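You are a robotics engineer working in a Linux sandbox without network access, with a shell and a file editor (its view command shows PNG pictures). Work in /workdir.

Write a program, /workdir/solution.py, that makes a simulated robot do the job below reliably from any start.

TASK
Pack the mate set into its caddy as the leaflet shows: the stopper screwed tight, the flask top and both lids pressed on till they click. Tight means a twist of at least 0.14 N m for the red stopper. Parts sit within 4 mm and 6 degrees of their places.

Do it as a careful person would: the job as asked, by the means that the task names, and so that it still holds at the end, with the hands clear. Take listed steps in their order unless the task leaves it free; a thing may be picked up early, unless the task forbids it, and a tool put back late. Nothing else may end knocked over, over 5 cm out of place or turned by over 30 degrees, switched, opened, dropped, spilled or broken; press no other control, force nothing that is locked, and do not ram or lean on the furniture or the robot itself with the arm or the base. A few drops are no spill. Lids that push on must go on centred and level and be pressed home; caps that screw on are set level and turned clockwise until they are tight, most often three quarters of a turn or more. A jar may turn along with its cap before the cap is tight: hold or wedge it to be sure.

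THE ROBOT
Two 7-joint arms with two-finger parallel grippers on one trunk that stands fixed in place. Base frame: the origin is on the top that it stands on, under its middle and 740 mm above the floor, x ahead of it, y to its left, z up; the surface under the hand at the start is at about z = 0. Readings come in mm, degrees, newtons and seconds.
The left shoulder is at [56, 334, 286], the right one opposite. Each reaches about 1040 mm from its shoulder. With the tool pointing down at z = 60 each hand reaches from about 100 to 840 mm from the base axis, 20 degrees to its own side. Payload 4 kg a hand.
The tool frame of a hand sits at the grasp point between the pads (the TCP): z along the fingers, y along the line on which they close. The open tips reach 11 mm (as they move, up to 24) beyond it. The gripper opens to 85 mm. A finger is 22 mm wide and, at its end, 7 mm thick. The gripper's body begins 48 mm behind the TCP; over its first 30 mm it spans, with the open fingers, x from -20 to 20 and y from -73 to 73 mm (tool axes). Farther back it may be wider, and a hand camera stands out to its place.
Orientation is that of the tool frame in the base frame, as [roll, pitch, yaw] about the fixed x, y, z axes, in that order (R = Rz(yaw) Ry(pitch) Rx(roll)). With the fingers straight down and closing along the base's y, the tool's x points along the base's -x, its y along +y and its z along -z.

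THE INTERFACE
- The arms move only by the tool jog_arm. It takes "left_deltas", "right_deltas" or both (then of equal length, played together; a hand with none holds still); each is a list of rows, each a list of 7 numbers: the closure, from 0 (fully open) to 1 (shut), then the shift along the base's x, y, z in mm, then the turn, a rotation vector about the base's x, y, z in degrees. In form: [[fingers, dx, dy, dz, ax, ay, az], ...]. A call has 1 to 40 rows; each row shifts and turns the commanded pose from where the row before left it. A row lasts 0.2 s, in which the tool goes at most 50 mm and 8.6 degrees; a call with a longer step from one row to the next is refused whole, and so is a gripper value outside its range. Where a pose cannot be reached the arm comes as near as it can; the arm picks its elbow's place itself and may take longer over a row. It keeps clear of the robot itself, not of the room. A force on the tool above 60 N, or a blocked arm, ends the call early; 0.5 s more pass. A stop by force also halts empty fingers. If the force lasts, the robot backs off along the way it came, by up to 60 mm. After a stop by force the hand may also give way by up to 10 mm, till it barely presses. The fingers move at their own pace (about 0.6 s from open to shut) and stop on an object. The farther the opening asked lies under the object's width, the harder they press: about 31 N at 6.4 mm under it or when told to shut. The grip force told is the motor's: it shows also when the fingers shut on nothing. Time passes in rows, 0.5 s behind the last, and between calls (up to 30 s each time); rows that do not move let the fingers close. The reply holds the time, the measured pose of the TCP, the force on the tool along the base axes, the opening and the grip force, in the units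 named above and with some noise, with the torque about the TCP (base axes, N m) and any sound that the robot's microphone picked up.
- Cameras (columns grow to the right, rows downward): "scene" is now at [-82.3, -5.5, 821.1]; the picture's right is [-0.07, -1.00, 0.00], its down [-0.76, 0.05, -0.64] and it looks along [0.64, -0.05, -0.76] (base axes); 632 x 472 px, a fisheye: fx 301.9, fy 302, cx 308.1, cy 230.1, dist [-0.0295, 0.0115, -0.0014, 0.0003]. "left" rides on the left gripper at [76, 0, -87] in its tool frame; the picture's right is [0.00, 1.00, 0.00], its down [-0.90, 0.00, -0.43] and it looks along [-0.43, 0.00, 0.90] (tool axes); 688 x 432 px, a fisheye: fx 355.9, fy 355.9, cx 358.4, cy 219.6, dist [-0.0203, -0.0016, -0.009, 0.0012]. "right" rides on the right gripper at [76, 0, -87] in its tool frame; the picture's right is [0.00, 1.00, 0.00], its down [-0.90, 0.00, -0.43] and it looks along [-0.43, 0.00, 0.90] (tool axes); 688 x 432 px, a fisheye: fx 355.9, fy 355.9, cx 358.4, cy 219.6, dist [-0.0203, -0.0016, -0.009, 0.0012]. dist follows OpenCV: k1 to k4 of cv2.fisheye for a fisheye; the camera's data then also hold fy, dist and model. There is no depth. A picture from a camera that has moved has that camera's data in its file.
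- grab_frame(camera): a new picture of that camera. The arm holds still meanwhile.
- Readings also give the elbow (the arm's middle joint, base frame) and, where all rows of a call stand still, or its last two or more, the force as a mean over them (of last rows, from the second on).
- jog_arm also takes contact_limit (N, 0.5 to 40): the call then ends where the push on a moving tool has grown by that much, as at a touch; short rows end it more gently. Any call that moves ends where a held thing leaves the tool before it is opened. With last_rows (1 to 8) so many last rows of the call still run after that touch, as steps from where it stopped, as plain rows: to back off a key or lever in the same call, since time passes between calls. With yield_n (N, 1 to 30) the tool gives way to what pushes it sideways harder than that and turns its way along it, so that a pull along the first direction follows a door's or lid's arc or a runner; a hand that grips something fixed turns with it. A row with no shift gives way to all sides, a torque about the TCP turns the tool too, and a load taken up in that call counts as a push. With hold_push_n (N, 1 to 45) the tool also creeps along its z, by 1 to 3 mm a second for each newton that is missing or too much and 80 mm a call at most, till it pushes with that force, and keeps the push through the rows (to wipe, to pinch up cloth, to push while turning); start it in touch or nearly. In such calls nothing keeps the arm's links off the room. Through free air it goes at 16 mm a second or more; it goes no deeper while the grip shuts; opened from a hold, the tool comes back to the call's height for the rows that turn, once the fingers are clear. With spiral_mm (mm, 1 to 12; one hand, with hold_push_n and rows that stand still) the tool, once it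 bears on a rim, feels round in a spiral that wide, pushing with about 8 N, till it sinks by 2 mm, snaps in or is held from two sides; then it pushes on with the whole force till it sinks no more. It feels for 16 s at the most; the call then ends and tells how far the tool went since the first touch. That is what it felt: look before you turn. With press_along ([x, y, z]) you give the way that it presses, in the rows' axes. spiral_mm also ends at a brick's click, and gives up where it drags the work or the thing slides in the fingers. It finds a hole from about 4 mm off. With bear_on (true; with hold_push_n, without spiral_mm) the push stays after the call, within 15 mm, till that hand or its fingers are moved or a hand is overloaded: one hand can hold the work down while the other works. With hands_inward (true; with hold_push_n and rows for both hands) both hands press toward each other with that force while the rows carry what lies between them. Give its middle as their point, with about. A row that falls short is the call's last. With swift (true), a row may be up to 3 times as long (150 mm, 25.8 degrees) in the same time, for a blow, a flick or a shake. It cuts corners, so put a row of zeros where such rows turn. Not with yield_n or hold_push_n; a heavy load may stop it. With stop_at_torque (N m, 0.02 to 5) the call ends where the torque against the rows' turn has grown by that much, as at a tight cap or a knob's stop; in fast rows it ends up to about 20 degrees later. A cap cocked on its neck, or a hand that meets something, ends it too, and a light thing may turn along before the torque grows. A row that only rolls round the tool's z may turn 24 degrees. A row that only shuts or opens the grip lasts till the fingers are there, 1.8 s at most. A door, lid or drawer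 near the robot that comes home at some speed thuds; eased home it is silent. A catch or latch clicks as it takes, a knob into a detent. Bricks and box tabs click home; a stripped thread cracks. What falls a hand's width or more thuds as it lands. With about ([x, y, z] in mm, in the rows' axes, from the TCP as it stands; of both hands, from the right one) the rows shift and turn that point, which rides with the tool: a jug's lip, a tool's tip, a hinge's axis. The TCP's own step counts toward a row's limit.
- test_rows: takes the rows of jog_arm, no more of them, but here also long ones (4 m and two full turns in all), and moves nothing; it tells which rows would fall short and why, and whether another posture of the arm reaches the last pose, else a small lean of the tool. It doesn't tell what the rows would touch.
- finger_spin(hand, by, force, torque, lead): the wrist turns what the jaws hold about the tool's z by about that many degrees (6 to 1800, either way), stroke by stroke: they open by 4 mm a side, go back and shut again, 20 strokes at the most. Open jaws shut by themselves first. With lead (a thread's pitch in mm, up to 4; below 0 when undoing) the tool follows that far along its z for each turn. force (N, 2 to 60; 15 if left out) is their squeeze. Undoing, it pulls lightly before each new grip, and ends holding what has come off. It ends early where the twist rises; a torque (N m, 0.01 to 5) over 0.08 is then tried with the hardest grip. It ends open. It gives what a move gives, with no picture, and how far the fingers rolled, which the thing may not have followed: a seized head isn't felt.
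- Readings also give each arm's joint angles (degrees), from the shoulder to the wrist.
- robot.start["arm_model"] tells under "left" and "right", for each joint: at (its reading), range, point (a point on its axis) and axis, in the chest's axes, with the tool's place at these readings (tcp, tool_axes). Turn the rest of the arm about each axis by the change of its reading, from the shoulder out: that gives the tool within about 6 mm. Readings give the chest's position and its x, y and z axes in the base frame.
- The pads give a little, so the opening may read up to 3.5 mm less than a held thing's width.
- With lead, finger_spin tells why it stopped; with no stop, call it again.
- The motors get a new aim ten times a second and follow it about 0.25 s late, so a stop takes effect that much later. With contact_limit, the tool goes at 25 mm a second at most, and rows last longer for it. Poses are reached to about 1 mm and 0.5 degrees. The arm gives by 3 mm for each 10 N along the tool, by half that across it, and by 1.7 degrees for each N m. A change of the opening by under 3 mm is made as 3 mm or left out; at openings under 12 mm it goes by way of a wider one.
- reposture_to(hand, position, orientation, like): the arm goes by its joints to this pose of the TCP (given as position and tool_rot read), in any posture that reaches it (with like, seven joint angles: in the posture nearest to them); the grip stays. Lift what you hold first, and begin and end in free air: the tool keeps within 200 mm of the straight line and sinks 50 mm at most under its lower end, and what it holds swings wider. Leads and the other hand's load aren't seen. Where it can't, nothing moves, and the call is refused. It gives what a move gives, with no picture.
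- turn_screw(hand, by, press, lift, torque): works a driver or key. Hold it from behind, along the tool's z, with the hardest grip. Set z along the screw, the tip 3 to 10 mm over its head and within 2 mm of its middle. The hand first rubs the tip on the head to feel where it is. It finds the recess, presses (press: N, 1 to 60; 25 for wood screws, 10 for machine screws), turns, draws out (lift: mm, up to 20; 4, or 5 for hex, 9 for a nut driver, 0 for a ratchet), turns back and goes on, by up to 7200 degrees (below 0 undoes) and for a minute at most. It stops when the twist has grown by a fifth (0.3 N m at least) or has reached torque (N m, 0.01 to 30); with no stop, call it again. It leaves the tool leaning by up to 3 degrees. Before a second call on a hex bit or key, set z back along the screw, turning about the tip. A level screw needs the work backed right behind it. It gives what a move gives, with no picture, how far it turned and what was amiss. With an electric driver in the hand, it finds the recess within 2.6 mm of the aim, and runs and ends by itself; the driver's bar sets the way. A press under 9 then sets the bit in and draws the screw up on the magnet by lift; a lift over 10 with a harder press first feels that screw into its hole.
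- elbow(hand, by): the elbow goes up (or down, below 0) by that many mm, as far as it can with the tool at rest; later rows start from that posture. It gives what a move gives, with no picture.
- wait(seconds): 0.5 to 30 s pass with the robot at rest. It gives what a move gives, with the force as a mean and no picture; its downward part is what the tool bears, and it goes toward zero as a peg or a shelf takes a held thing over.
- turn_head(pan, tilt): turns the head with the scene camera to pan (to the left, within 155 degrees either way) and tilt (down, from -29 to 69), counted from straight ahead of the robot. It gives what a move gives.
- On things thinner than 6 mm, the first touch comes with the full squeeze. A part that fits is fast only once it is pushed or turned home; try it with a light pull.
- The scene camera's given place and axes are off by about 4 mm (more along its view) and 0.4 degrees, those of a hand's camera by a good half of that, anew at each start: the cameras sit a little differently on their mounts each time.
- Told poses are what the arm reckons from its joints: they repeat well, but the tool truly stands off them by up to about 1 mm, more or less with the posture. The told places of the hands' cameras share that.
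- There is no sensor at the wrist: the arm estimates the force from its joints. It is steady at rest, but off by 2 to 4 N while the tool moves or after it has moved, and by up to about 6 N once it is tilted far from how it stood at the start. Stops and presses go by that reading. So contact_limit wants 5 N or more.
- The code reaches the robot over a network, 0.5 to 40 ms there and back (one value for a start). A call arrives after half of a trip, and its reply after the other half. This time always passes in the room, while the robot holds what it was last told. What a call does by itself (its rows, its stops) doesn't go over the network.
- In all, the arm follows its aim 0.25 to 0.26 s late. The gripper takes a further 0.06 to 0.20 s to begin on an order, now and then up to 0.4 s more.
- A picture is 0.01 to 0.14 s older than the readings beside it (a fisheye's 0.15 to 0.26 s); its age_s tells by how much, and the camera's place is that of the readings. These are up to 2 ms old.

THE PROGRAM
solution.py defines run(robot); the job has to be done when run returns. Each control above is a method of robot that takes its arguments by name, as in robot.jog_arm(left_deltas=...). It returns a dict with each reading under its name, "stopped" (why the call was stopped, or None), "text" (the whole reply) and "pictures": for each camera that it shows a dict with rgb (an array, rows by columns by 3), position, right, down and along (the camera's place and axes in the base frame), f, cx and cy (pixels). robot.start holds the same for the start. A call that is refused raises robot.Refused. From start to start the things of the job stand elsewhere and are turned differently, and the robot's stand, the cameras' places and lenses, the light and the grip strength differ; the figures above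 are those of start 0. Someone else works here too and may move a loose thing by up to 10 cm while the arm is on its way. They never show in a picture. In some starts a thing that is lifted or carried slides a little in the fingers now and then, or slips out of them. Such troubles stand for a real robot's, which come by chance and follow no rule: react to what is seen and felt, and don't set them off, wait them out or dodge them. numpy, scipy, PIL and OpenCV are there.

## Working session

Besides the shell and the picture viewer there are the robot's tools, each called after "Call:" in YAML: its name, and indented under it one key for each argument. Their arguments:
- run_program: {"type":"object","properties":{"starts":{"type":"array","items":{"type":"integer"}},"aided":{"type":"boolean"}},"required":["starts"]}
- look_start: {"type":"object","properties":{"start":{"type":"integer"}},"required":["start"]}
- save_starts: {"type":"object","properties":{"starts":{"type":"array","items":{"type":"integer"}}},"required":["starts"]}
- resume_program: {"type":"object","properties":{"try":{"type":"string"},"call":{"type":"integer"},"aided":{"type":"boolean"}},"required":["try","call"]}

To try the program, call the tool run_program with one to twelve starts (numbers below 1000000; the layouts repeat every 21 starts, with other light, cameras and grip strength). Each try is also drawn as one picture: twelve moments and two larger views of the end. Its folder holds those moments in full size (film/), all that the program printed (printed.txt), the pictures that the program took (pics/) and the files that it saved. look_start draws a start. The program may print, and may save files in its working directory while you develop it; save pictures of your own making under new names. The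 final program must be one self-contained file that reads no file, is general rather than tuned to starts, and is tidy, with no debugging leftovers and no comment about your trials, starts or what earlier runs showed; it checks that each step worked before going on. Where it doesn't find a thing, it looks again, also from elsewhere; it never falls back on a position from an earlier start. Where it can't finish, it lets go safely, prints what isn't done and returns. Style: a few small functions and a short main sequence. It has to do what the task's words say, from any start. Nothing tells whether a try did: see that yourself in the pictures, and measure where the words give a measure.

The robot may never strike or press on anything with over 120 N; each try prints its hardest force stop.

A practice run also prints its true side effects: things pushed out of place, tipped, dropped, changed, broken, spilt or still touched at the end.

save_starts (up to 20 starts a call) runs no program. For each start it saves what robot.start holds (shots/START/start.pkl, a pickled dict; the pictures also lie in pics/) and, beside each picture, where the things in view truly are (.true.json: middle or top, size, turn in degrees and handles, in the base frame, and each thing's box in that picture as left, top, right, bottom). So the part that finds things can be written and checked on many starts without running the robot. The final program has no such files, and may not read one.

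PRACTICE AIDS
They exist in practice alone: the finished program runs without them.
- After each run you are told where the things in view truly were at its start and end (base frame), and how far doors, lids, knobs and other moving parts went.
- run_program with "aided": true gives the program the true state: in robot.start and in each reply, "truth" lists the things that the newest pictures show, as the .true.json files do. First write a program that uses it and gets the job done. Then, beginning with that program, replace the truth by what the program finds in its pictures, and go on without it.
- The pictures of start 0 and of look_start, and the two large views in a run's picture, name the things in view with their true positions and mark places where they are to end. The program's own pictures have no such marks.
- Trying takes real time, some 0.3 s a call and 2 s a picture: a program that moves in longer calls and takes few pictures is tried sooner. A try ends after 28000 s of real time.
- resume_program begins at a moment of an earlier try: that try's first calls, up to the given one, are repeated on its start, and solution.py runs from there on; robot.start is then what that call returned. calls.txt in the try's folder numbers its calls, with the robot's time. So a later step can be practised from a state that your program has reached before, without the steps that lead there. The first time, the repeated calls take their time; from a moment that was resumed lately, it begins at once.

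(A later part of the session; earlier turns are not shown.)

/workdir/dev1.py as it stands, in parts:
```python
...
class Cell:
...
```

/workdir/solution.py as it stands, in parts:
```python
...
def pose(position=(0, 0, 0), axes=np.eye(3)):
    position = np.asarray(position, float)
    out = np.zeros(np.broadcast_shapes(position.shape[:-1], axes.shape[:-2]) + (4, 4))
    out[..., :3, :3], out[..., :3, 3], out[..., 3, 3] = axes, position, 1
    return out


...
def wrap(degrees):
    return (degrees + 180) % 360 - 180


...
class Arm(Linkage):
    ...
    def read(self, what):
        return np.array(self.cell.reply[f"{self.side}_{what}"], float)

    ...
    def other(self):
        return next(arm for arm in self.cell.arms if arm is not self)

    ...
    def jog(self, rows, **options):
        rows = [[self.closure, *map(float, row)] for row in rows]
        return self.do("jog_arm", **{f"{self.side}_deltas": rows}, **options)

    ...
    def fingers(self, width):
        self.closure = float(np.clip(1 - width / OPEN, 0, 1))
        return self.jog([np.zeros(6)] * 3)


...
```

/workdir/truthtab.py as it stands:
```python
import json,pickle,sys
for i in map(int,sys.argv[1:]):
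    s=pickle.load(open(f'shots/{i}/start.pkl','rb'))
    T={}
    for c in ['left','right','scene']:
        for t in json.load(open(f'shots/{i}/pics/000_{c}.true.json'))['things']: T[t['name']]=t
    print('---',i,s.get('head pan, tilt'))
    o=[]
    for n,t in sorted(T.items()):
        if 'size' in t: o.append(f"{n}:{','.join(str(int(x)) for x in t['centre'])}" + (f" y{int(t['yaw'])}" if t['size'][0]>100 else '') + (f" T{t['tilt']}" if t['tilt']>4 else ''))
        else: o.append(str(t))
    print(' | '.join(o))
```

```bash
cd /workdir && tail -n 60 solution.py | cut -c1-260; cat runs/010_start4/printed.txt | cut -c1-260 | tail -50; cat runs/010_start4/calls.txt | tail -40 | cut -c1-200; cat dev0.py
```

```text
    def say(s,arm,tag=''):
        r=s.reply; sd=arm.side
        print(tag,'t',r['clock'],'p',r[sd+'_position'],'F',r[sd+'_wrist_force'],'Tq',r[sd+'_torque'],'w',r[sd+'_width'],'g',r[sd+'_grasp_force'],'stop',r['stopped'],
          {k:v for k,v in r.items() if not k.startswith(('left_','right_','chest','head')) and k not in('text','pictures','truth','clock','stopped')})
    def pick(s,arm,p,h,depth,lift=50,yaw=None):
        w=2*p.radius_at(h); az=np.arange(0,360,15.)
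        G=pose(UP*h)@turn(2,az)@DOWN@pose(-UP*(tip_reach(w)-depth)); tools=p.place@G
        paths=np.stack([tools@pose(-UP*70),tools,shifted(tools,UP*lift)],1)
        q,c=arm.postures(paths); room=arm.hand_room(paths,hand_balls(min(85,w+18)),s.solids(p)).min(1)
        c=c+np.maximum(0,12-room)/3+(0 if yaw is None else angle(tools[:,:3,0],np.array(yaw,float))/30); i=c.argmin(); print('pick',p.name,az[i],c[i],room[i])
        arm.fingers(min(85,w+18)); arm.travel(q[i,0],paths[i,0]); arm.slide(paths[i,1],12); s.say(arm,'at grasp'); print('err',arm.at[:3,3]-paths[i,1][:3,3])
        arm.fingers(0); s.say(arm,'closed')
        arm.load=p; arm.grip=np.linalg.inv(arm.at)@p.place; print(arm.grip[:3,3],arm.grip[:3,2])
        arm.slide(shifted(arm.at,UP*lift),12); s.say(arm,'lifted'); s.inhand(arm)
    def inhand(s,arm,v=None):
        v=v or s.view(arm,'held '+arm.load.name); p=arm.load
        P,_,sc=fit(p,v.tool@arm.grip,[v],(3,1,3,1,5,1),frame=v.tool); arm.grip=np.linalg.inv(v.tool)@P
        print('inhand',arm.grip[:3,3],arm.grip[:3,2],sc); s.shots[-1]['grip']=arm.grip; s.shots[-1]['part']=p.name
    def hover(s,arm,host,seat,gap):
        # seat: pose of part's foot in host frame at the rim
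        az=np.arange(0,360,15.); p=arm.load
        tools=host.place@seat@turn(2,az)@np.linalg.inv(arm.grip)
        paths=np.stack([shifted(tools,UP*gap),shifted(tools,-UP*(30 if host is s.caddy else 12))],1)
        q,c=arm.postures(paths); room=arm.hand_room(paths,hand_balls(arm.read('width')+14),s.solids(host)).min(1)
        c=c+np.maximum(0,15-room)/3; i=c.argmin(); print('hover',az[i],c[i],room[i])
        arm.travel(q[i,0],paths[i,0])
        for g in (gap,8):
            if g!=gap: arm.slide(shifted(goal,UP*g),12)
            v=s.view(arm,'hover '+p.name); s.inhand(arm,v)
            host.place,_,sc=fit(host,host.place,[v],(2,2,.5,.1,.1,1),s.solids(host)+p.solids(v.tool@arm.grip)); print('host',host.place[:3,3],sc)
            goal=host.place@seat@turn(2,az[i])@np.linalg.inv(arm.grip)
        arm.slide(shifted(goal,UP*3),12); print('err',arm.at[:3,3]-goal[:3,3],arm.joints)
        return goal
    def release(s,arm,up=60):
        p=arm.load; p.place=arm.at@arm.grip; print('foot',p.place[:3,3]); arm.load=None
        arm.fingers(arm.read('width')+16); s.say(arm,'open'); arm.slide(shifted(arm.at,UP*up))
def lower(arm,d,lim=8,step=4):
    n=int(np.ceil(d/step)); arm.jog([[0,0,-d/n,0,0,0]]*n,contact_limit=lim); arm.cell.say(arm,'lower')
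MOUNT={'left':nudge(np.array([.06,-1.74,1.56,-.18,-.07,.25])),'right':nudge(np.array([1.06,1.58,-1.15,.17,.28,.05]))}
TRUTH=b'\x80\x04\x95\xda\x08\x00\x00\x00\x00\x00\x00]\x94(}\x94(\x8c\x04name\x94\x8c\nmate caddy\x94\x8c\x06centre\x94]\x94(G@{@\x00\x00\x00\x00\x00G\xc0.\x00\x00\x00\x00\x00\x00G@7\x00\x00\x00\x00\x00\x00e\x8c\x04size\x94]\x94(G@r\x80\x00\x00\x00\x00\x00G@[\x
def tr(c,R):
    r=c.robot.grab_frame(camera='right'); T={t['name']:t for t in r['truth']}
    a,b=T['red stopper'],T['blue flask']
    print('   rel',wrap(a['yaw']-b['yaw']),'flask',b['yaw'],a['foot_top_z'],'Tq',R.read('torque')[2],'L',R.other.read('torque')[2],'tool',R.read('tool_rot')[2],R.read('position')[2],c.reply['stopped'],[v for k,v in c.reply.items() if 'sound' in k or 'hear' in 
    return wrap(a['yaw']-b['yaw'])
def run(robot):
    c=Cell(robot); L,R=c.arms; P=c.parts; F=P['flask']; F.place=pose([338.4,-63.2,12])
    R.closure=1.0
    R.fingers(52); R.slide(pose([338.3,-63.3,213],R.at[:3,:3]),5)
    lean,az,flip=grid([60,70,80],np.arange(0,360,15),[0,180])
    tools=F.place@pose(UP*100)@turn(2,az)@turn(1,lean)@DOWN@turn(2,flip)
    paths=np.stack([tools@pose(-UP*80),tools],1); q,cost=L.postures(paths)
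    room=L.hand_room(paths,hand_balls(85),c.solids(F,P['stopper'])).min(1); cost+=np.maximum(0,15-room); i=cost.argmin(); print(lean[i],az[i],room[i],cost[i])
    print(L.travel(q[i,0],paths[i,0])); L.slide(paths[i,1],10); L.fingers(0); c.say(L)
    R.jog([[0,0,0,0,0,20]]*6); R.fingers(0); R.jog([[0,0,-2.6/30,0,0,-8]]*30); tr(c,R)
    R.fingers(52); R.jog([[0,0,0,0,0,20]]*12); R.fingers(0); R.jog([[0,0,-1.8/20,0,0,-8]]*20); tr(c,R)
    for k in range(16):
        R.jog([[0,0,-.05,0,0,-3]]*2+[[0]*6]*3); tr(c,R)
        if R.read('torque')[2]>.9: break
    R.fingers(52); tr(c,R); R.do('wait',seconds=3); tr(c,R); print(c.reply.keys())
80 30 18.783075551294132 1.9990051118995327
True
 t 101.3 p [338.9, -63.2, 112.4] F [-1.5, -0.2, 2.4] Tq [0.13, -0.37, 0.55] w 57.7 g 35.0 stop None {"left joints allow a turn about the tool's z of": [100.0, -330.0]}
   rel -60.0 flask -117.0 [171.0, 201.0] Tq -0.07 L 0.6 tool -119.0 210.1 None []
   rel 140.0 flask -117.0 [170.0, 199.0] Tq -0.06 L 0.55 tool -39.2 208.4 None []
   rel 134.0 flask -117.0 [170.0, 199.0] Tq -0.21 L 0.66 tool -45.0 208.4 None []
   rel 128.0 flask -117.0 [170.0, 199.0] Tq -0.07 L 0.66 tool -51.3 208.3 None []
   rel 122.0 flask -117.0 [170.0, 199.0] Tq -0.1 L 0.78 tool -57.2 208.2 None []
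   rel 116.0 flask -117.0 [169.0, 198.0] Tq -0.19 L 0.6 tool -62.9 208.1 None []
   rel 110.0 flask -117.0 [169.0, 198.0] Tq -0.08 L 0.65 tool -69.2 208.0 None []
   rel 104.0 flask -117.0 [169.0, 198.0] Tq 0.01 L 0.79 tool -75.1 208.0 None []
   rel 98.0 flask -117.0 [169.0, 198.0] Tq 0.01 L 0.84 tool -81.2 207.9 None []
   rel 92.0 flask -117.0 [169.0, 198.0] Tq -0.02 L 0.79 tool -87.2 207.9 None []
   rel 86.0 flask -117.0 [169.0, 198.0] Tq -0.21 L 0.95 tool -93.0 208.1 None []
   rel 80.0 flask -117.0 [169.0, 198.0] Tq -0.09 L 0.82 tool -99.2 208.0 None []
   rel 74.0 flask -117.0 [169.0, 198.0] Tq -0.04 L 0.7 tool -105.2 207.9 None []
   rel 68.0 flask -117.0 [169.0, 198.0] Tq -0.03 L 0.56 tool -111.0 207.9 None []
   rel 62.0 flask -117.0 [169.0, 198.0] Tq -0.07 L 0.58 tool -117.0 207.8 None []
   rel 56.0 flask -117.0 [169.0, 198.0] Tq -0.04 L 0.59 tool -123.2 207.7 None []
   rel 50.0 flask -117.0 [169.0, 198.0] Tq -0.03 L 0.61 tool -129.0 207.7 None []
   rel 44.0 flask -117.0 [169.0, 198.0] Tq 0.0 L 0.65 tool -135.2 207.3 None []
   rel 44.0 flask -117.0 [169.0, 198.0] Tq 0.0 L 0.57 tool -135.2 207.3 None []
   rel 44.0 flask -117.0 [169.0, 198.0] Tq 0.0 L 0.58 tool -135.2 207.3 None []
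dict_keys(['stopped', 'text', 'clock', 'left_position', 'left_tool_rot', 'left_wrist_force', 'left_mean force', 'left_torque', 'left_width', 'left_grasp_force', 'left_joint angles', 'left_elbow', 'right_position', 'right_tool_rot', 'right_wrist_force', 'right_
78 117.2 s jog_arm
79 118.5 s jog_arm
80 123.0 s jog_arm
81 123.0 s grab_frame
82 124.6 s jog_arm
83 124.6 s grab_frame
84 126.2 s jog_arm
85 126.2 s grab_frame
86 127.8 s jog_arm
87 127.8 s grab_frame
88 129.3 s jog_arm
89 129.4 s grab_frame
90 130.9 s jog_arm
91 130.9 s grab_frame
92 132.5 s jog_arm
93 132.5 s grab_frame
94 134.1 s jog_arm
95 134.1 s grab_frame
96 135.7 s jog_arm
97 135.7 s grab_frame
98 137.2 s jog_arm
99 137.3 s grab_frame
100 138.8 s jog_arm
101 138.8 s grab_frame
102 140.4 s jog_arm
103 140.4 s grab_frame
104 142.0 s jog_arm
105 142.0 s grab_frame
106 143.5 s jog_arm
107 143.6 s grab_frame
108 145.1 s jog_arm
109 145.2 s grab_frame
110 146.7 s jog_arm
111 146.7 s grab_frame
112 148.3 s jog_arm
113 148.3 s grab_frame
114 150.1 s jog_arm
115 150.1 s grab_frame
116 153.7 s wait
117 153.7 s grab_frame

import pickle
np.set_printoptions(precision=1,suppress=True,linewidth=200)
def truth_solids(T):
    S=[]
    for t in T.values():
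        if 'size' not in t: S.append(Solid(pose([*t['centre'][:2],55]),(120,55))); continue
        s=np.array(t['size']); c=np.array(t['centre'])
        if s[0]>100: S.append(Solid(pose(c)@turn(2,t['yaw']),s/2))
        elif t['tilt']<30: S.append(Solid(pose(c),(s[0]/2+3,s[2]/2+3)))
        else: S.append(Solid(pose(c),(max(s)/2,s[0]/2+3)))
    return S
class Cell:
    def __init__(s,robot):
        s.robot=robot; s.reply=robot.start; s.arms=[Arm(s,'left'),Arm(s,'right')]
        s.T={t['name']:t for t in robot.start['truth']}; s.shots=[]
    def solids(s): return truth_solids(s.T)
    def tall_solids(s): return truth_solids(s.T)
    def shoot(s,cam,tag):
        r=s.robot.grab_frame(camera=cam); p=r['pictures'][cam]
        s.T.update({t['name']:t for t in r['truth']})
        s.shots.append(dict(tag=tag,cam=cam,pic=p,truth=dict(s.T),reply={k:v for k,v in s.reply.items() if k not in('pictures','truth')}))
    def goto(s,arm,tools,extra=0):
        q,c=arm.postures(tools[:,None]); c=c+extra
        room=arm.hand_room(tools,hand_balls(arm.read('width')),s.solids())
        c[room<15]=np.inf
        for i in np.argsort(c)[:4]:
            if np.isfinite(c[i]) and arm.travel(q[i,0],tools[i]):
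                print(arm.side,s.reply['clock'],arm.joints,q[i,0],norm(arm.at[:3,3]-tools[i,:3,3]).round(2),s.reply['stopped']); return True
        return False
    def park(s,arm):
        sg=np.sign(arm.shoulder[1])
        return s.goto(arm,pose([330,sg*520,440])@turn(2,np.arange(0,360,30))@DOWN)
```

```bash
cd /workdir && python3 truthtab.py 0 1 2 3 4 5 6 7 8 9 10 11 12 13 14 15 16 17 18 19 | cut -c1-420; cat runs/009_start4/printed.txt | cut -c1-200 | tail -50
```

```text
--- 0 [-4.0, 49.9]
blue flask:185,-81,91 | flask board:316,-90,4 y42 | flask top:414,-82,35 | green tin lid:863,337,22 | green yerba tin:733,330,58 | mate caddy:537,64,23 y-70 | mate set leaflet:342,342,133 y54 | metal straw:654,378,92 | red stopper:394,-231,18 T93 | small gourd:350,-20,47 | straw brush:696,417,83 | white sugar tin:824,487,22 T90 | white tin lid:663,174,14
--- 1 [-29.6, 62.5]
blue flask:298,-574,29 T90 | flask board:527,-508,4 y94 | flask top:559,-539,35 | green tin lid:654,202,19 T12 | green yerba tin:506,31,58 | mate caddy:538,-187,23 y-49 | mate set leaflet:263,-223,133 y88 | metal straw:445,91,92 | red stopper:667,-559,18 T20 | {'name': 'sky-blue t-shirt', 'centre': [384.0, -773.0, 32.0], 'corners': [[435.0, -672.0, 4.0], [267.0, -820.0, 8.0], [340.0, -872.0, 2.0], [484.0, -702.0, 4.0
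--- 2 [7.5, 61.8]
blue flask:812,180,91 | flask top:952,285,31 T10 | green tin lid:241,271,22 | green yerba tin:287,183,58 | mate caddy:520,239,23 y-40 | mate set leaflet:413,-86,133 y171 | metal straw:259,105,92 | red stopper:741,252,23 | small gourd:652,74,31 T98 | straw brush:202,113,83 | tin board:237,192,19 y175 | white sugar tin:76,186,22 T90 | white tin lid:323,267,22
--- 3 [2.0, 42.6]
blue flask:617,-435,91 | flask board:530,-490,4 y90 | flask top:663,-576,31 T10 | green tin lid:632,222,19 T12 | green yerba tin:425,-68,50 | mate caddy:594,-208,23 y-103 | mate set leaflet:248,-215,133 y89 | metal straw:445,80,92 | red stopper:568,-538,23 | {'name': 'sky-blue t-shirt', 'centre': [384.0, -773.0, 32.0], 'corners': [[435.0, -672.0, 4.0], [267.0, -820.0, 8.0], [340.0, -872.0, 2.0], [484.0, -702.0, 4.0]]
--- 4 [-6.7, 50.5]
blue flask:357,-374,91 | flask board:427,-287,4 y84 | flask top:473,-378,35 | green tin lid:562,402,19 T11 | green yerba tin:401,239,58 | mate caddy:436,-15,23 y30 | metal straw:341,306,92 | red stopper:543,-280,23 | small gourd:339,-223,47 | straw brush:353,362,83 | tin board:430,321,19 y80 | white sugar tin:402,356,51 | white tin lid:498,198,20 T17
--- 5 [10.4, 66.5]
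blue flask:758,-276,91 | flask board:670,-270,4 y153 | flask top:714,-145,33 T14 | green tin lid:385,179,18 T10 | green yerba tin:261,170,58 | mate caddy:433,-37,23 y-148 | mate set leaflet:268,-256,133 y136 | metal straw:190,87,92 | red stopper:696,-236,23 | small gourd:555,-303,47 | straw brush:149,127,83 | tin board:225,170,19 y138 | white sugar tin:-25,141,22 T90 | white tin lid:228,26,20 T17
--- 6 [-1.9, 56.6]
blue flask:685,-704,29 T90 | flask board:530,-490,4 y90 | flask top:664,-434,32 T12 | green tin lid:646,226,20 T13 | green yerba tin:456,-48,50 | mate caddy:615,-215,23 y-110 | mate set leaflet:257,-215,133 y93 | metal straw:464,90,92 | red stopper:490,-451,23 | small gourd:390,-494,43 T14 | straw brush:469,147,83 | tin board:550,117,19 y88 | white sugar tin:523,194,51 | white tin lid:599,96,22
--- 7 [3.3, 60.8]
blue flask:655,-376,91 | flask board:650,-255,4 y135 | flask top:755,-277,35 | green tin lid:105,196,22 | green yerba tin:415,104,50 | mate caddy:509,-72,23 y-115 | mate set leaflet:226,-210,133 y140 | metal straw:176,94,92 | red stopper:591,-253,23 | small gourd:530,-333,43 T14 | straw brush:143,141,83 | tin board:225,170,19 y128 | white sugar tin:215,185,51 | white tin lid:320,205,22
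--- 8 [15.9, 53.2]
blue flask:455,-23,91 | flask board:547,9,4 y87 | flask top:541,-90,35 | green tin lid:661,723,14 | green yerba tin:455,531,58 | mate caddy:552,258,23 y178 | mate set leaflet:246,383,133 y87 | metal straw:429,582,92 | red stopper:555,86,23 | {'name': 'sky-blue t-shirt', 'centre': [384.0, -273.0, 32.0], 'corners': [[435.0, -172.0, 4.0], [267.0, -320.0, 8.0], [340.0, -372.0, 2.0], [484.0, -202.0, 4.0]], 'top_z': 111.0,
--- 9 [7.2, 61.4]
blue flask:932,230,91 | flask top:752,300,31 T10 | green tin lid:136,102,21 T18 | green yerba tin:334,140,58 | mate caddy:543,200,23 y-152 | mate set leaflet:484,-104,133 y-168 | metal straw:270,95,92 | red stopper:846,265,23 | small gourd:772,203,47 | straw brush:213,98,83 | tin board:240,180,19 y-180 | white sugar tin:188,279,51 | white tin lid:309,220,22
--- 10 [34.2, 60.5]
blue flask:922,-41,29 T90 | flask top:775,319,31 T11 | green tin lid:139,252,22 | green yerba tin:417,259,50 | mate caddy:606,193,23 y-91 | mate set leaflet:458,-104,133 y169 | metal straw:265,116,92 | red stopper:869,152,23 | small gourd:749,98,47 | straw brush:207,118,83 | tin board:234,201,19 y-179 | white sugar tin:145,93,51 | white tin lid:405,82,14
--- 11 [-12.7, 41.4]
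blue flask:204,-40,91 | flask board:311,-85,4 y45 | flask top:472,-117,31 T10 | green tin lid:793,394,22 | green yerba tin:677,315,58 | mate caddy:548,147,23 y-72 | mate set leaflet:336,327,133 y44 | metal straw:654,378,92 | red stopper:425,-22,17 T72 | small gourd:317,23,47 | straw brush:696,417,83 | tin board:735,339,19 y45 | white sugar tin:799,521,22 T90 | white tin lid:786,246,22
--- 12 [-17.9, 63.6]
blue flask:624,-242,91 | flask board:671,-185,4 y138 | flask top:727,-87,35 | green tin lid:369,260,20 T14 | green yerba tin:275,197,58 | mate caddy:503,98,23 y-71 | mate set leaflet:262,-194,133 y131 | metal straw:187,159,92 | red stopper:631,-21,18 T93 | small gourd:531,-212,47 | straw brush:149,201,83 | tin board:226,240,19 y135 | white sugar tin:296,339,51 | white tin lid:211,82,19 T12
--- 13 [2.7, 63.4]
blue flask:253,-96,91 | flask board:311,-85,4 y45 | flask top:411,-148,35 | green tin lid:855,355,22 | green yerba tin:597,341,58 | mate caddy:563,74,23 y-46 | mate set leaflet:413,416,133 y51 | metal straw:654,379,92 | red stopper:351,-59,23 | small gourd:293,62,47 | straw brush:696,417,83 | white sugar tin:757,322,51 | white tin lid:747,205,22
--- 14 [4.5, 31.3]
blue flask:399,-94,91 | flask board:495,8,4 y95 | flask top:497,-65,35 | green tin lid:626,718,20 T15 | green yerba tin:436,432,50 | mate caddy:534,291,23 y180 | mate set leaflet:253,354,133 y90 | metal straw:445,580,92 | red stopper:601,-50,23 | {'name': 'sky-blue t-shirt', 'centre': [384.0, -273.0, 32.0], 'corners': [[435.0, -172.0, 4.0], [267.0, -320.0, 8.0], [340.0, -372.0, 2.0], [484.0, -202.0, 4.0]], 'top_z': 1
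--- 15 [14.6, 63.7]
blue flask:212,-320,29 T90 | flask board:426,-297,4 y88 | flask top:557,-386,31 T10 | green tin lid:557,415,18 T9 | green yerba tin:434,296,58 | mate caddy:444,-36,23 y-157 | mate set leaflet:163,-12,133 y90 | metal straw:331,297,92 | red stopper:281,-214,17 T72 | small gourd:396,-346,47 | straw brush:332,354,83 | tin board:415,330,19 y92 | white sugar tin:602,274,22 T90 | white tin lid:515,274,22
--- 16 [21.2, 39.4]
blue flask:194,-95,91 | flask board:318,-107,4 y63 | flask top:238,18,33 T14 | green tin lid:817,313,22 | green yerba tin:643,241,50 | mate caddy:496,80,23 y-41 | mate set leaflet:402,402,133 y47 | metal straw:675,384,92 | red stopper:418,-127,23 | small gourd:359,-50,47 | straw brush:720,419,83 | white sugar tin:722,504,43 | white tin lid:737,205,22
--- 17 [11.3, 60.2]
blue flask:920,143,91 | flask top:948,52,31 T9 | green tin lid:137,140,22 | green yerba tin:315,160,58 | mate caddy:495,185,23 y-106 | mate set leaflet:540,-99,133 y-180 | metal straw:258,108,92 | red stopper:778,284,23 | small gourd:758,198,47 | straw brush:201,117,83 | tin board:237,196,19 y174 | white sugar tin:341,47,43 | white tin lid:296,270,22
--- 18 [13.6, 46.3]
blue flask:316,32,91 | flask board:317,-72,4 y39 | flask top:333,-102,35 | green tin lid:883,352,20 T13 | green yerba tin:614,335,58 | mate caddy:572,124,23 y49 | mate set leaflet:405,385,133 y52 | metal straw:654,378,92 | red stopper:410,-203,18 T93 | small gourd:428,-61,47 | straw brush:696,417,83 | tin board:735,339,19 y45 | white sugar tin:792,392,51 | white tin lid:779,257,22
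--- 19 [26.1, 39.3]
blue flask:868,-53,29 T90 | flask top:766,286,35 | green tin lid:166,287,20 T15 | green yerba tin:379,279,50 | mate caddy:533,193,23 y72 | mate set leaflet:477,-106,133 y176 | metal straw:266,80,92 | red stopper:917,340,18 T93 | small gourd:718,75,43 T13 | straw brush:209,79,83 | tin board:231,163,19 y-176 | white sugar tin:158,144,51 | white tin lid:254,232,22
[ 41.7  17.6  -1.4 103.6  -0.4  60.3 -41.8]
Tq [-0.44  0.1   0.03] F [-3.  -0.7 24.8] [339.6 -62.5 211.7] [179.5   1.1  40.9] -34.4 None
Tq [-0.17  0.06 -0.09] F [-3.2 -2.2 24.3] [339.1 -62.4 210.8] [179.6   1.3 -38.7] -97.4 None
Tq [ 0.   -0.02 -0.14] F [-3.8 -1.7 22.2] [339.8 -62.5 209.8] [ 179.8    2.2 -119.1] -168.2 None
    [('red stopper', [340.0, -62.0, 186.0], -176.0, [171.0, 201.0]), ('blue flask', [340.0, -62.0, 95.0], -119.0, [12.0, 178.0])]
Tq [-0.03  0.03 -0.04] F [-5.5 -0.9 25.3] [338.8 -62.5 200.5] [180.    1.2  41.1] -41.8 None
Tq [ 0.17 -0.28  0.  ] F [-8.4 -2.7 27.6] [338.5 -61.5 200. ] [179.9   1.2 -38.6] -102.9 None
Tq [-0.04 -0.03 -0.04] F [-5.6 -1.3 26.2] [339.  -61.6 199.9] [ 179.8    1.9 -118.4] -170.9 None
    [('red stopper', [339.0, -62.0, 184.0], -54.0, [169.0, 198.0]), ('blue flask', [339.0, -62.0, 95.0], -136.0, [12.0, 177.0])]
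Tq [ 0.43 -0.02 -0.07] F [-4.9 -1.5 22.2] [338.3 -62.3 184.9] [179.9   1.1  41.5] -44.2 None
Tq [ 0.06 -0.1   0.39] F [-5.6 -2.7 27.1] [339.5 -62.3 184.9] [-179.9    1.4  -38.5] -104.7 None
Tq [-0.07  0.16  0.22] F [-4.5 -2.5 24.7] [338.9 -63.1 185. ] [ 179.8    1.7 -118.3] -171.6 None
    [('red stopper', [340.0, -61.0, 184.0], 81.0, [169.0, 198.0]), ('blue flask', [340.0, -62.0, 95.0], -1.0, [12.0, 177.0])]
Tq [ 0.31 -0.05  0.07] F [-5.4 -2.9 24. ] [338.3 -62.6 173.5] [-179.9    1.4   41.6] -43.5 None
Tq [-0.09 -0.02  0.32] F [-8.4  0.6 24.4] [338.  -61.2 173.3] [180.    1.3 -37.9] -104.4 None
Tq [-0.43  0.03  0.07] F [-3.6  2.4 24.4] [340.5 -61.4 173.1] [-180.     1.9 -118.1] -171.1 None
    [('red stopper', [340.0, -63.0, 183.0], -145.0, [169.0, 198.0]), ('blue flask', [340.0, -63.0, 94.0], 133.0, [12.0, 177.0])]
Tq [0.15 0.23 0.16] F [-2.7 -2.4 26.5] [338.9 -62.  173.4] [-180.     0.8   41.9] -45.1 None
Tq [-0.38 -0.15  0.32] F [-5.4 -0.3 26.8] [339.4 -61.8 173. ] [180.    1.1 -38.1] -106.0 None
Tq [-0.12  0.08  0.15] F [-5.9 -3.5 24.6] [338.8 -62.4 173.1] [-180.     1.4 -118.1] -172.2 None
    [('red stopper', [339.0, -62.0, 183.0], -157.0, [169.0, 198.0]), ('blue flask', [339.0, -62.0, 94.0], 121.0, [12.0, 177.0])]
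Tq [ 0.4  -0.2   0.16] F [-5.3 -1.6 27.8] [339.5 -61.2 173.2] [180.    0.9  41.7] -50.2 None
Tq [-0.02 -0.05  0.25] F [-4.8 -3.2 28.9] [339.6 -62.5 173.3] [-180.     0.9  -38.2] -111.1 None
Tq [-0.36  0.29  0.3 ] F [-6.4 -1.7 26.9] [338.4 -62.6 173.1] [-180.     1.6 -117.9] -175.3 None
    [('red stopper', [339.0, -62.0, 183.0], -170.0, [169.0, 198.0]), ('blue flask', [339.0, -62.0, 94.0], 108.0, [12.0, 177.0])]
Tq [ 0.21 -0.31  0.15] F [-5.   0.2 24.3] [339.  -61.7 173.2] [-180.     0.8   41.9] -51.2 None
Tq [-0.29 -0.22  0.28] F [-5.5  1.  24.4] [339.  -62.1 173.2] [180.    1.1 -38.2] -112.2 None
Tq [0.1  0.35 0.25] F [-5.9 -1.7 23.8] [338.9 -61.7 173.2] [ 180.     1.4 -118.1] -175.5 None
    [('red stopper', [340.0, -61.0, 183.0], 176.0, [169.0, 198.0]), ('blue flask', [340.0, -61.0, 94.0], 94.0, [12.0, 177.0])]
Tq [0.24 0.01 0.24] F [-4.9 -0.2 26.6] [339.  -62.1 173.2] [-180.     0.7   41.7] -54.0 None
Tq [ 0.13 -0.11  0.2 ] F [-4.3  0.9 23. ] [339.4 -61.7 173.2] [180.    1.2 -38.4] -115.3 None
Tq [0.11 0.11 0.23] F [-6.5 -1.  23.2] [339.1 -61.9 173.2] [ 180.     1.5 -118.2] -175.4 None
    [('red stopper', [339.0, -62.0, 183.0], 151.0, [169.0, 198.0]), ('blue flask', [339.0, -62.0, 94.0], 69.0, [12.0, 177.0])]
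```

```bash
cd /workdir && cat > exp.sh <<'EOF'
#!/bin/bash
# usage: exp.sh devfile < run-body
cd /workdir; cat src/[a-e]_*.py $1 > solution.py; cat >> solution.py
EOF
chmod +x exp.sh; ./exp.sh dev1.py <<'EOF'
def tr(c,R):
    r=c.robot.grab_frame(camera='right'); T={t['name']:t for t in r['truth']}
    a,b=T['red stopper'],T['blue flask']
    print('   rel',wrap(a['yaw']-b['yaw']),'flask',b['yaw'],a['foot_top_z'],'Tq',R.read('torque')[2],'L',R.other.read('torque')[2],'tool',R.read('tool_rot')[2],R.read('position')[2],'F',R.read('wrist_force'),c.reply['stopped'],[(k,v) for k,v in c.reply.items() if 'sound' in k or 'hear' in k])
def run(robot):
    c=Cell(robot); L,R=c.arms; P=c.parts; F=P['flask']; F.place=pose([338.4,-63.2,12])
    L.closure=1.0; R.closure=1-52/85
    c.reply=robot.wait(seconds=.5); print(c.reply['text'])
    R.jog([[0,0,0,0,0,20]]*10); R.fingers(0); tr(c,R)
    for k in range(14):
        R.jog([[0,0,-.055,0,0,-5]]*3+[[0]*6]*3); tr(c,R)
        if R.read('torque')[2]>.8: break
    print(c.reply['text'])
    R.fingers(52); tr(c,R)
EOF
```

```text
(no output)
```

Call:
resume_program:
  try: "010_start4"
  call: 117
  aided: true

```text
start 4: the program ran to its end; ended at 186 s after 34 calls; force stops 0; side effects: mt flask is still touched; picture: runs/011_start4/film.png
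truly, at the start (base frame, mm): mate caddy middle [436.0, -15.0, 23.0], turned 30.0 degrees; blue flask middle [357.0, -374.0, 91.0], turned -131.0 degrees; green yerba tin middle [401.0, 239.0, 58.0], turned 8.0 degrees; white sugar tin middle [402.0, 356.0, 51.0], turned -145.0 degrees; small gourd middle [339.0, -223.0, 47.0], turned 79.0 degrees; metal straw middle [341.0, 306.0, 92.0], turned 80.0 degrees; straw brush middle [353.0, 362.0, 83.0], turned 80.0 degrees; red stopper middle [543.0, -280.0, 23.0], turned 18.0 degrees; flask top middle [473.0, -378.0, 35.0], turned 90.0 degrees; green tin lid middle [562.0, 402.0, 19.0], turned 46.0 degrees; white tin lid middle [498.0, 198.0, 20.0], turned -54.0 degrees; tin board middle [430.0, 321.0, 19.0], turned 80.0 degrees; flask board middle [427.0, -287.0, 4.0], turned 84.0 degrees
truly, at the end (base frame, mm): mate caddy middle [436.0, -15.0, 23.0], turned 30.0 degrees; blue flask middle [338.0, -63.0, 95.0], turned -117.0 degrees; green yerba tin middle [401.0, 239.0, 58.0], turned 8.0 degrees; white sugar tin middle [402.0, 356.0, 51.0], turned -145.0 degrees; small gourd middle [339.0, -223.0, 47.0], turned 79.0 degrees; metal straw middle [341.0, 306.0, 92.0], turned 80.0 degrees; straw brush middle [353.0, 362.0, 83.0], turned 80.0 degrees; red stopper middle [338.0, -63.0, 181.0], turned 76.0 degrees; flask top middle [473.0, -378.0, 35.0], turned 90.0 degrees; green tin lid middle [562.0, 402.0, 19.0], turned 46.0 degrees; white tin lid middle [498.0, 198.0, 20.0], turned -54.0 degrees; mate set leaflet middle [164.0, 48.0, 133.0], turned 91.0 degrees; flask board middle [427.0, -287.0, 4.0], turned 84.0 degrees; tin board middle [430.0, 321.0, 19.0], turned 80.0 degrees
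]
head pan, tilt: [-6.7, 50.5]
   rel 43.0 flask -117.0 [169.0, 198.0] Tq -0.16 L 0.61 tool 64.7 205.3 F [-0.8  0.8 -1.2] None []
   rel 29.0 flask -117.0 [168.0, 198.0] Tq -0.14 L 0.61 tool 50.0 205.1 F [-3.5  0.5  0.3] None []
   rel 14.0 flask -117.0 [168.0, 197.0] Tq -0.01 L 0.68 tool 34.9 204.8 F [-1.6  1.4  3.3] None []
   rel -2.0 flask -117.0 [168.0, 197.0] Tq -0.09 L 0.62 tool 19.8 204.6 F [-4.1  1.4  2.9] None []
   rel -17.0 flask -117.0 [168.0, 197.0] Tq -0.02 L 0.7 tool 4.6 204.3 F [-3.4  1.6  4.1] None []
   rel -31.0 flask -117.0 [168.0, 197.0] Tq -0.13 L 0.69 tool -9.9 204.2 F [-2.7  1.1  3.8] None []
   rel -46.0 flask -117.0 [168.0, 197.0] Tq -0.06 L 0.54 tool -25.0 204.0 F [-3.9  0.8  4. ] None []
   rel -61.0 flask -117.0 [167.0, 197.0] Tq 0.05 L 0.54 tool -39.9 203.8 F [-2.1 -0.7  2.6] None []
   rel -76.0 flask -117.0 [167.0, 196.0] Tq -0.09 L 0.55 tool -55.2 203.7 F [-4.3  0.1  4.3] None []
   rel -91.0 flask -117.0 [167.0, 196.0] Tq -0.07 L 0.54 tool -70.0 203.5 F [-3.4  1.5  3.2] None []
   rel -106.0 flask -117.0 [167.0, 196.0] Tq 0.16 L 0.5 tool -85.1 203.3 F [-4.2  0.7  5. ] None []
   rel -121.0 flask -117.0 [167.0, 196.0] Tq -0.05 L 0.54 tool -100.1 203.0 F [-3.1 -0.2  5.4] None []
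   rel -136.0 flask -117.0 [167.0, 196.0] Tq -0.13 L 0.52 tool -115.1 202.8 F [-3.5  1.8  6.1] None []
   rel -152.0 flask -117.0 [166.0, 196.0] Tq -0.07 L 0.51 tool -130.4 202.7 F [-3.1 -0.7  5.1] None []
   rel -166.0 flask -117.0 [166.0, 195.0] Tq -0.12 L 0.7 tool -145.2 202.5 F [-3.9  0.9  5.3] None []
clock: 184.4
left_position: [339.2, -63.2, 112.3]
left_tool_rot: [179.5, -79.9, -149.4]
left_wrist_force: [-0.5, -0.4, 2.3]
left_mean force: [0.1, 0.14, 2.09]
left_torque: [0.13, -0.01, 0.7]
left_width: 57.7
left_grasp_force: 35.0
left_joint angles: [1.7, 84.1, -50.9, 68.8, -15.1, 83.0, 122.5]
left_elbow: [478.0, 324.9, 334.1]
right_position: [338.1, -63.5, 202.5]
right_tool_rot: [179.5, 1.6, -145.2]
right_wrist_force: [-3.9, 0.9, 5.3]
right_mean force: [-2.14, 1.33, 3.99]
right_torque: [-0.24, -0.18, -0.12]
right_width: 35.5
right_grasp_force: 34.8
right_joint angles: [70.3, 17.6, 34.5, 109.3, -12.5, 55.1, -175.3]
right_elbow: [109.8, -208.9, 686.0]
right joints allow a turn about the tool's z of: [60.0, -360.0]
chest position: [-0.1, -0.1, 285.8]
chest axes: [[1.0, 0.0, 0.0001], [0.0, 1.0, 0.0], [-0.0001, 0.0, 1.0]]
head pan, tilt: [-6.7, 50.5]
   rel -167.0 flask -117.0 [166.0, 195.0] Tq 0.01 L 0.45 tool -145.4 202.5 F [-2.1  0.  -0.8] None []
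```

```bash
cd /workdir && tail -2 runs/011_start4/calls.txt; python3 -c "
import pickle
s=pickle.load(open('shots/4/start.pkl','rb')); print(s['arm_model']['right']['range']); print(s.keys())"; sed -i 's/R.jog(\[\[0,0,0,0,0,20\]\]\*10); R.fingers(0)/R.jog([[0,0,0,0,0,20]]*10); R.fingers(0)/; s/R.jog(\[\[0,0,-.055,0,0,-5\]\]\*3+/R.jog([[0,0,-.02,0,0,-3]]*3+/; s/for k in range(14)/for k in range(20)/' solution.py
```

```text
150 186.4 s jog_arm
151 186.5 s grab_frame
[[-175.0, 175.0], [-126.0, 126.0], [-175.0, 175.0], [2.0, 145.0], [-175.0, 175.0], [-117.0, 117.0], [-175.0, 175.0]]
dict_keys(['stopped', 'text', 'clock', 'left_position', 'left_tool_rot', 'left_wrist_force', 'left_torque', 'left_width', 'left_grasp_force', 'left_joint angles', 'left_elbow', 'right_position', 'right_tool_rot', 'right_wrist_force', 'right_torque', 'right_width', 'right_grasp_force', 'right_joint angles', 'right_elbow', 'chest position', 'chest axes', 'head pan, tilt', 'pictures', 'arm_model'])
```

Call:
resume_program:
  try: "011_start4"
  call: 151
  aided: true

```text
start 4: the program ran to its end; ended at 230 s after 46 calls; force stops 0; side effects: mt flask is still touched; picture: runs/012_start4/film.png
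truly, at the start (base frame, mm): mate caddy middle [436.0, -15.0, 23.0], turned 30.0 degrees; blue flask middle [357.0, -374.0, 91.0], turned -131.0 degrees; green yerba tin middle [401.0, 239.0, 58.0], turned 8.0 degrees; white sugar tin middle [402.0, 356.0, 51.0], turned -145.0 degrees; small gourd middle [339.0, -223.0, 47.0], turned 79.0 degrees; metal straw middle [341.0, 306.0, 92.0], turned 80.0 degrees; straw brush middle [353.0, 362.0, 83.0], turned 80.0 degrees; red stopper middle [543.0, -280.0, 23.0], turned 18.0 degrees; flask top middle [473.0, -378.0, 35.0], turned 90.0 degrees; green tin lid middle [562.0, 402.0, 19.0], turned 46.0 degrees; white tin lid middle [498.0, 198.0, 20.0], turned -54.0 degrees; tin board middle [430.0, 321.0, 19.0], turned 80.0 degrees; flask board middle [427.0, -287.0, 4.0], turned 84.0 degrees
truly, at the end (base frame, mm): mate caddy middle [436.0, -15.0, 23.0], turned 30.0 degrees; blue flask middle [338.0, -63.0, 95.0], turned -117.0 degrees; green yerba tin middle [401.0, 239.0, 58.0], turned 8.0 degrees; white sugar tin middle [402.0, 356.0, 51.0], turned -145.0 degrees; small gourd middle [339.0, -223.0, 47.0], turned 79.0 degrees; metal straw middle [341.0, 306.0, 92.0], turned 80.0 degrees; straw brush middle [353.0, 362.0, 83.0], turned 80.0 degrees; red stopper middle [338.0, -63.0, 179.0], turned -100.0 degrees; flask top middle [473.0, -378.0, 35.0], turned 90.0 degrees; green tin lid middle [562.0, 402.0, 19.0], turned 46.0 degrees; white tin lid middle [498.0, 198.0, 20.0], turned -54.0 degrees; mate set leaflet middle [164.0, 48.0, 133.0], turned 91.0 degrees; flask board middle [427.0, -287.0, 4.0], turned 84.0 degrees; tin board middle [430.0, 321.0, 19.0], turned 80.0 degrees
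 L 0.62 tool 9.9 200.3 F [-5.3  1.   0.7] None []
   rel 140.0 flask -117.0 [166.0, 195.0] Tq 0.02 L 0.5 tool 0.9 200.3 F [-2.   0.7  0.1] None []
   rel 131.0 flask -117.0 [166.0, 195.0] Tq -0.14 L 0.57 tool -8.0 200.3 F [-3.6  1.2  0.8] None []
   rel 122.0 flask -117.0 [166.0, 195.0] Tq -0.05 L 0.43 tool -17.1 200.2 F [-1.5  1.6 -0.9] None []
   rel 113.0 flask -117.0 [165.0, 195.0] Tq 0.07 L 0.49 tool -26.0 200.3 F [-2.6  0.3  1.4] None []
   rel 105.0 flask -117.0 [165.0, 195.0] Tq 0.08 L 0.64 tool -34.9 200.3 F [-3.8  1.1  0.4] None []
   rel 96.0 flask -117.0 [165.0, 194.0] Tq 0.03 L 0.56 tool -44.1 200.2 F [-3.   0.3  0.6] None []
   rel 87.0 flask -117.0 [165.0, 194.0] Tq 0.0 L 0.45 tool -52.8 200.3 F [-1.5  0.5  1.4] None []
   rel 78.0 flask -117.0 [165.0, 194.0] Tq -0.08 L 0.46 tool -62.2 200.3 F [-1.6  0.3 -0.2] None []
   rel 69.0 flask -117.0 [165.0, 194.0] Tq -0.12 L 0.42 tool -71.2 200.2 F [-1.9 -0.4  3.7] None []
   rel 60.0 flask -117.0 [165.0, 194.0] Tq -0.04 L 0.35 tool -80.0 200.3 F [-1.4 -0.6  0.9] None []
   rel 52.0 flask -117.0 [165.0, 194.0] Tq -0.18 L 0.49 tool -89.1 200.3 F [-1.6  0.2  0.6] None []
   rel 43.0 flask -117.0 [165.0, 194.0] Tq -0.08 L 0.61 tool -98.0 200.2 F [ 0.   0.4 -1.1] None []
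   rel 34.0 flask -117.0 [165.0, 194.0] Tq -0.12 L 0.43 tool -106.9 200.2 F [-3.5 -0.7 -0.7] None []
   rel 25.0 flask -117.0 [164.0, 194.0] Tq -0.14 L 0.41 tool -116.0 200.3 F [-2.3  0.8  0.3] None []
   rel 17.0 flask -118.0 [164.0, 194.0] Tq 0.14 L 0.37 tool -125.0 200.3 F [-4.7  0.8 -0.1] None []
clock: 227.9
left_position: [339.1, -62.9, 112.4]
left_tool_rot: [179.3, -80.0, -149.4]
left_wrist_force: [-1.2, 0.0, 4.2]
left_mean force: [-1.38, -0.07, 3.43]
left_torque: [0.36, -0.72, 0.37]
left_width: 57.7
left_grasp_force: 34.9
left_joint angles: [1.8, 84.2, -50.9, 68.5, -15.1, 83.5, 122.5]
left_elbow: [477.9, 324.0, 333.1]
right_position: [338.4, -63.5, 200.3]
right_tool_rot: [179.5, 1.4, -125.0]
right_wrist_force: [-4.7, 0.8, -0.1]
right_mean force: [-5.13, 0.65, 0.02]
right_torque: [-0.05, -0.17, 0.14]
right_width: 35.5
right_grasp_force: 34.0
right_joint angles: [27.5, 18.0, -19.8, 107.6, 6.5, 54.2, -175.0]
right_elbow: [176.0, -276.0, 687.1]
right joints allow a turn about the tool's z of: [0.0, -360.0]
chest position: [-0.1, -0.1, 285.8]
chest axes: [[1.0, 0.0, 0.0], [0.0, 1.0, 0.0], [0.0, 0.0, 1.0]]
head pan, tilt: [-6.7, 50.5]
   rel 17.0 flask -117.0 [164.0, 193.0] Tq 0.04 L 0.48 tool -125.0 200.4 F [-1.9 -0.3  0.3] None []
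```

```bash
cd /workdir && tail -1 runs/012_start4/calls.txt; sed -i 's/R.jog(\[\[0,0,-.02,0,0,-3\]\]\*3+/R.jog([[0,0,0,0,0,-2]]*2+/; s/for k in range(20)/for k in range(22)/; s/>.8: break/>1.0: break/' solution.py; sed -i "s/    print(c.reply\['text'\])$//; s/c.reply=robot.wait(seconds=.5); print(c.reply\['text'\])/c.reply=robot.wait(seconds=.5)/" solution.py; tail -14 solution.py
```

```text
197 229.6 s grab_frame
def tr(c,R):
    r=c.robot.grab_frame(camera='right'); T={t['name']:t for t in r['truth']}
    a,b=T['red stopper'],T['blue flask']
    print('   rel',wrap(a['yaw']-b['yaw']),'flask',b['yaw'],a['foot_top_z'],'Tq',R.read('torque')[2],'L',R.other.read('torque')[2],'tool',R.read('tool_rot')[2],R.read('position')[2],'F',R.read('wrist_force'),c.reply['stopped'],[(k,v) for k,v in c.reply.items() if 'sound' in k or 'hear' in k])
def run(robot):
    c=Cell(robot); L,R=c.arms; P=c.parts; F=P['flask']; F.place=pose([338.4,-63.2,12])
    L.closure=1.0; R.closure=1-52/85
    c.reply=robot.wait(seconds=.5)
    R.jog([[0,0,0,0,0,20]]*10); R.fingers(0); tr(c,R)
    for k in range(22):
        R.jog([[0,0,0,0,0,-2]]*2+[[0]*6]*3); tr(c,R)
        if R.read('torque')[2]>1.0: break

    R.fingers(52); tr(c,R)
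```

Call:
resume_program:
  try: "012_start4"
  call: 197
  aided: true

```text
start 4: the program ran to its end; ended at 272 s after 50 calls; force stops 0; side effects: mt flask is still touched; picture: runs/013_start4/film.png
truly, at the start (base frame, mm): mate caddy middle [436.0, -15.0, 23.0], turned 30.0 degrees; blue flask middle [357.0, -374.0, 91.0], turned -131.0 degrees; green yerba tin middle [401.0, 239.0, 58.0], turned 8.0 degrees; white sugar tin middle [402.0, 356.0, 51.0], turned -145.0 degrees; small gourd middle [339.0, -223.0, 47.0], turned 79.0 degrees; metal straw middle [341.0, 306.0, 92.0], turned 80.0 degrees; straw brush middle [353.0, 362.0, 83.0], turned 80.0 degrees; red stopper middle [543.0, -280.0, 23.0], turned 18.0 degrees; flask top middle [473.0, -378.0, 35.0], turned 90.0 degrees; green tin lid middle [562.0, 402.0, 19.0], turned 46.0 degrees; white tin lid middle [498.0, 198.0, 20.0], turned -54.0 degrees; tin board middle [430.0, 321.0, 19.0], turned 80.0 degrees; flask board middle [427.0, -287.0, 4.0], turned 84.0 degrees
truly, at the end (base frame, mm): mate caddy middle [436.0, -15.0, 23.0], turned 30.0 degrees; blue flask middle [340.0, -62.0, 95.0], turned -123.0 degrees; green yerba tin middle [401.0, 239.0, 58.0], turned 8.0 degrees; white sugar tin middle [402.0, 356.0, 51.0], turned -145.0 degrees; small gourd middle [339.0, -223.0, 47.0], turned 79.0 degrees; metal straw middle [341.0, 306.0, 92.0], turned 80.0 degrees; straw brush middle [353.0, 362.0, 83.0], turned 80.0 degrees; red stopper middle [341.0, -62.0, 179.0], turned -123.0 degrees; flask top middle [473.0, -378.0, 35.0], turned 90.0 degrees; green tin lid middle [562.0, 402.0, 19.0], turned 46.0 degrees; white tin lid middle [498.0, 198.0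, 20.0], turned -54.0 degrees; mate set leaflet middle [164.0, 48.0, 133.0], turned 91.0 degrees; flask board middle [427.0, -287.0, 4.0], turned 84.0 degrees; tin board middle [430.0, 321.0, 19.0], turned 80.0 degrees
   rel 17.0 flask -117.0 [164.0, 193.0] Tq -0.03 L 0.54 tool 75.1 200.4 F [-3.   1.7  1. ] None []
   rel 14.0 flask -118.0 [164.0, 194.0] Tq 0.12 L 0.36 tool 71.2 200.5 F [-2.9  2.4  1.3] None []
   rel 10.0 flask -118.0 [164.0, 193.0] Tq 0.14 L 0.32 tool 67.2 200.4 F [-2.3  2.1  1.1] None []
   rel 6.0 flask -118.0 [164.0, 193.0] Tq 0.22 L 0.32 tool 63.4 200.3 F [-2.1  3.  -0.6] None []
   rel 2.0 flask -118.0 [164.0, 193.0] Tq 0.26 L 0.31 tool 59.3 200.4 F [-1.5  3.8  0. ] None []
   rel -1.0 flask -118.0 [164.0, 193.0] Tq 0.42 L 0.32 tool 55.9 200.3 F [-2.5  2.7 -1.2] None []
   rel 0.0 flask -121.0 [164.0, 193.0] Tq 0.54 L 0.13 tool 51.9 200.4 F [-1.1  2.9  1. ] None []
   rel -1.0 flask -122.0 [164.0, 193.0] Tq 0.62 L 0.01 tool 48.3 200.4 F [-3.1  1.9  0.3] None []
   rel -1.0 flask -123.0 [164.0, 193.0] Tq 0.7 L -0.22 tool 44.5 200.4 F [-4.   0.7 -0.5] None []
   rel 0.0 flask -124.0 [164.0, 193.0] Tq 0.48 L -0.2 tool 40.0 200.4 F [-1.1  2.7  1.1] None []
   rel -1.0 flask -123.0 [164.0, 193.0] Tq 0.35 L 0.15 tool 35.3 200.5 F [-1.2  4.1  1. ] None []
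   rel 0.0 flask -124.0 [164.0, 193.0] Tq 0.48 L 0.14 tool 32.0 200.6 F [-1.2  3.1  1.2] None []
   rel -1.0 flask -124.0 [164.0, 194.0] Tq 0.68 L -0.13 tool 28.0 200.7 F [-2.8  2.7 -0.5] None []
   rel -1.0 flask -124.0 [164.0, 194.0] Tq 0.64 L -0.24 tool 24.7 200.7 F [-4.4  1.2 -1.6] None []
   rel -1.0 flask -124.0 [164.0, 194.0] Tq 0.69 L -0.18 tool 20.0 200.7 F [-3.2  2.2  0.4] None []
   rel -1.0 flask -124.0 [164.0, 194.0] Tq 0.52 L -0.18 tool 15.9 200.9 F [-1.9  3.5  1. ] None []
   rel -1.0 flask -124.0 [164.0, 194.0] Tq 0.66 L -0.13 tool 12.1 201.0 F [-2.3  3.2  0. ] None []
   rel -1.0 flask -124.0 [164.0, 194.0] Tq 0.8 L -0.28 tool 8.4 201.0 F [-2.7  3.8  3.8] None []
   rel 0.0 flask -125.0 [164.0, 194.0] Tq 0.83 L -0.47 tool 5.0 201.3 F [-2.2  2.9  2.6] None []
   rel -1.0 flask -124.0 [164.0, 194.0] Tq 0.61 L -0.3 tool 0.2 201.4 F [-2.5  2.8  3. ] None []
   rel -1.0 flask -124.0 [164.0, 194.0] Tq 0.49 L -0.23 tool -3.9 201.5 F [-2.8  3.6  2.3] None []
   rel -1.0 flask -124.0 [164.0, 194.0] Tq 0.75 L -0.35 tool -7.9 201.5 F [-3.   3.7  3.7] None []
   rel 0.0 flask -125.0 [164.0, 193.0] Tq 0.88 L -0.41 tool -11.5 201.6 F [-1.7  3.1  1.8] None []
   rel 0.0 flask -123.0 [164.0, 193.0] Tq -0.12 L 0.62 tool -13.1 200.5 F [-0.3  1.5  0.6] None []
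```

```bash
cd /workdir && cat runs/013_start4/printed.txt | cut -c1-200
```

```text
   rel 17.0 flask -117.0 [164.0, 193.0] Tq -0.03 L 0.54 tool 75.1 200.4 F [-3.   1.7  1. ] None []
   rel 14.0 flask -118.0 [164.0, 194.0] Tq 0.12 L 0.36 tool 71.2 200.5 F [-2.9  2.4  1.3] None []
   rel 10.0 flask -118.0 [164.0, 193.0] Tq 0.14 L 0.32 tool 67.2 200.4 F [-2.3  2.1  1.1] None []
   rel 6.0 flask -118.0 [164.0, 193.0] Tq 0.22 L 0.32 tool 63.4 200.3 F [-2.1  3.  -0.6] None []
   rel 2.0 flask -118.0 [164.0, 193.0] Tq 0.26 L 0.31 tool 59.3 200.4 F [-1.5  3.8  0. ] None []
   rel -1.0 flask -118.0 [164.0, 193.0] Tq 0.42 L 0.32 tool 55.9 200.3 F [-2.5  2.7 -1.2] None []
   rel 0.0 flask -121.0 [164.0, 193.0] Tq 0.54 L 0.13 tool 51.9 200.4 F [-1.1  2.9  1. ] None []
   rel -1.0 flask -122.0 [164.0, 193.0] Tq 0.62 L 0.01 tool 48.3 200.4 F [-3.1  1.9  0.3] None []
   rel -1.0 flask -123.0 [164.0, 193.0] Tq 0.7 L -0.22 tool 44.5 200.4 F [-4.   0.7 -0.5] None []
   rel 0.0 flask -124.0 [164.0, 193.0] Tq 0.48 L -0.2 tool 40.0 200.4 F [-1.1  2.7  1.1] None []
   rel -1.0 flask -123.0 [164.0, 193.0] Tq 0.35 L 0.15 tool 35.3 200.5 F [-1.2  4.1  1. ] None []
   rel 0.0 flask -124.0 [164.0, 193.0] Tq 0.48 L 0.14 tool 32.0 200.6 F [-1.2  3.1  1.2] None []
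   rel -1.0 flask -124.0 [164.0, 194.0] Tq 0.68 L -0.13 tool 28.0 200.7 F [-2.8  2.7 -0.5] None []
   rel -1.0 flask -124.0 [164.0, 194.0] Tq 0.64 L -0.24 tool 24.7 200.7 F [-4.4  1.2 -1.6] None []
   rel -1.0 flask -124.0 [164.0, 194.0] Tq 0.69 L -0.18 tool 20.0 200.7 F [-3.2  2.2  0.4] None []
   rel -1.0 flask -124.0 [164.0, 194.0] Tq 0.52 L -0.18 tool 15.9 200.9 F [-1.9  3.5  1. ] None []
   rel -1.0 flask -124.0 [164.0, 194.0] Tq 0.66 L -0.13 tool 12.1 201.0 F [-2.3  3.2  0. ] None []
   rel -1.0 flask -124.0 [164.0, 194.0] Tq 0.8 L -0.28 tool 8.4 201.0 F [-2.7  3.8  3.8] None []
   rel 0.0 flask -125.0 [164.0, 194.0] Tq 0.83 L -0.47 tool 5.0 201.3 F [-2.2  2.9  2.6] None []
   rel -1.0 flask -124.0 [164.0, 194.0] Tq 0.61 L -0.3 tool 0.2 201.4 F [-2.5  2.8  3. ] None []
   rel -1.0 flask -124.0 [164.0, 194.0] Tq 0.49 L -0.23 tool -3.9 201.5 F [-2.8  3.6  2.3] None []
   rel -1.0 flask -124.0 [164.0, 194.0] Tq 0.75 L -0.35 tool -7.9 201.5 F [-3.   3.7  3.7] None []
   rel 0.0 flask -125.0 [164.0, 193.0] Tq 0.88 L -0.41 tool -11.5 201.6 F [-1.7  3.1  1.8] None []
   rel 0.0 flask -123.0 [164.0, 193.0] Tq -0.12 L 0.62 tool -13.1 200.5 F [-0.3  1.5  0.6] None []
```

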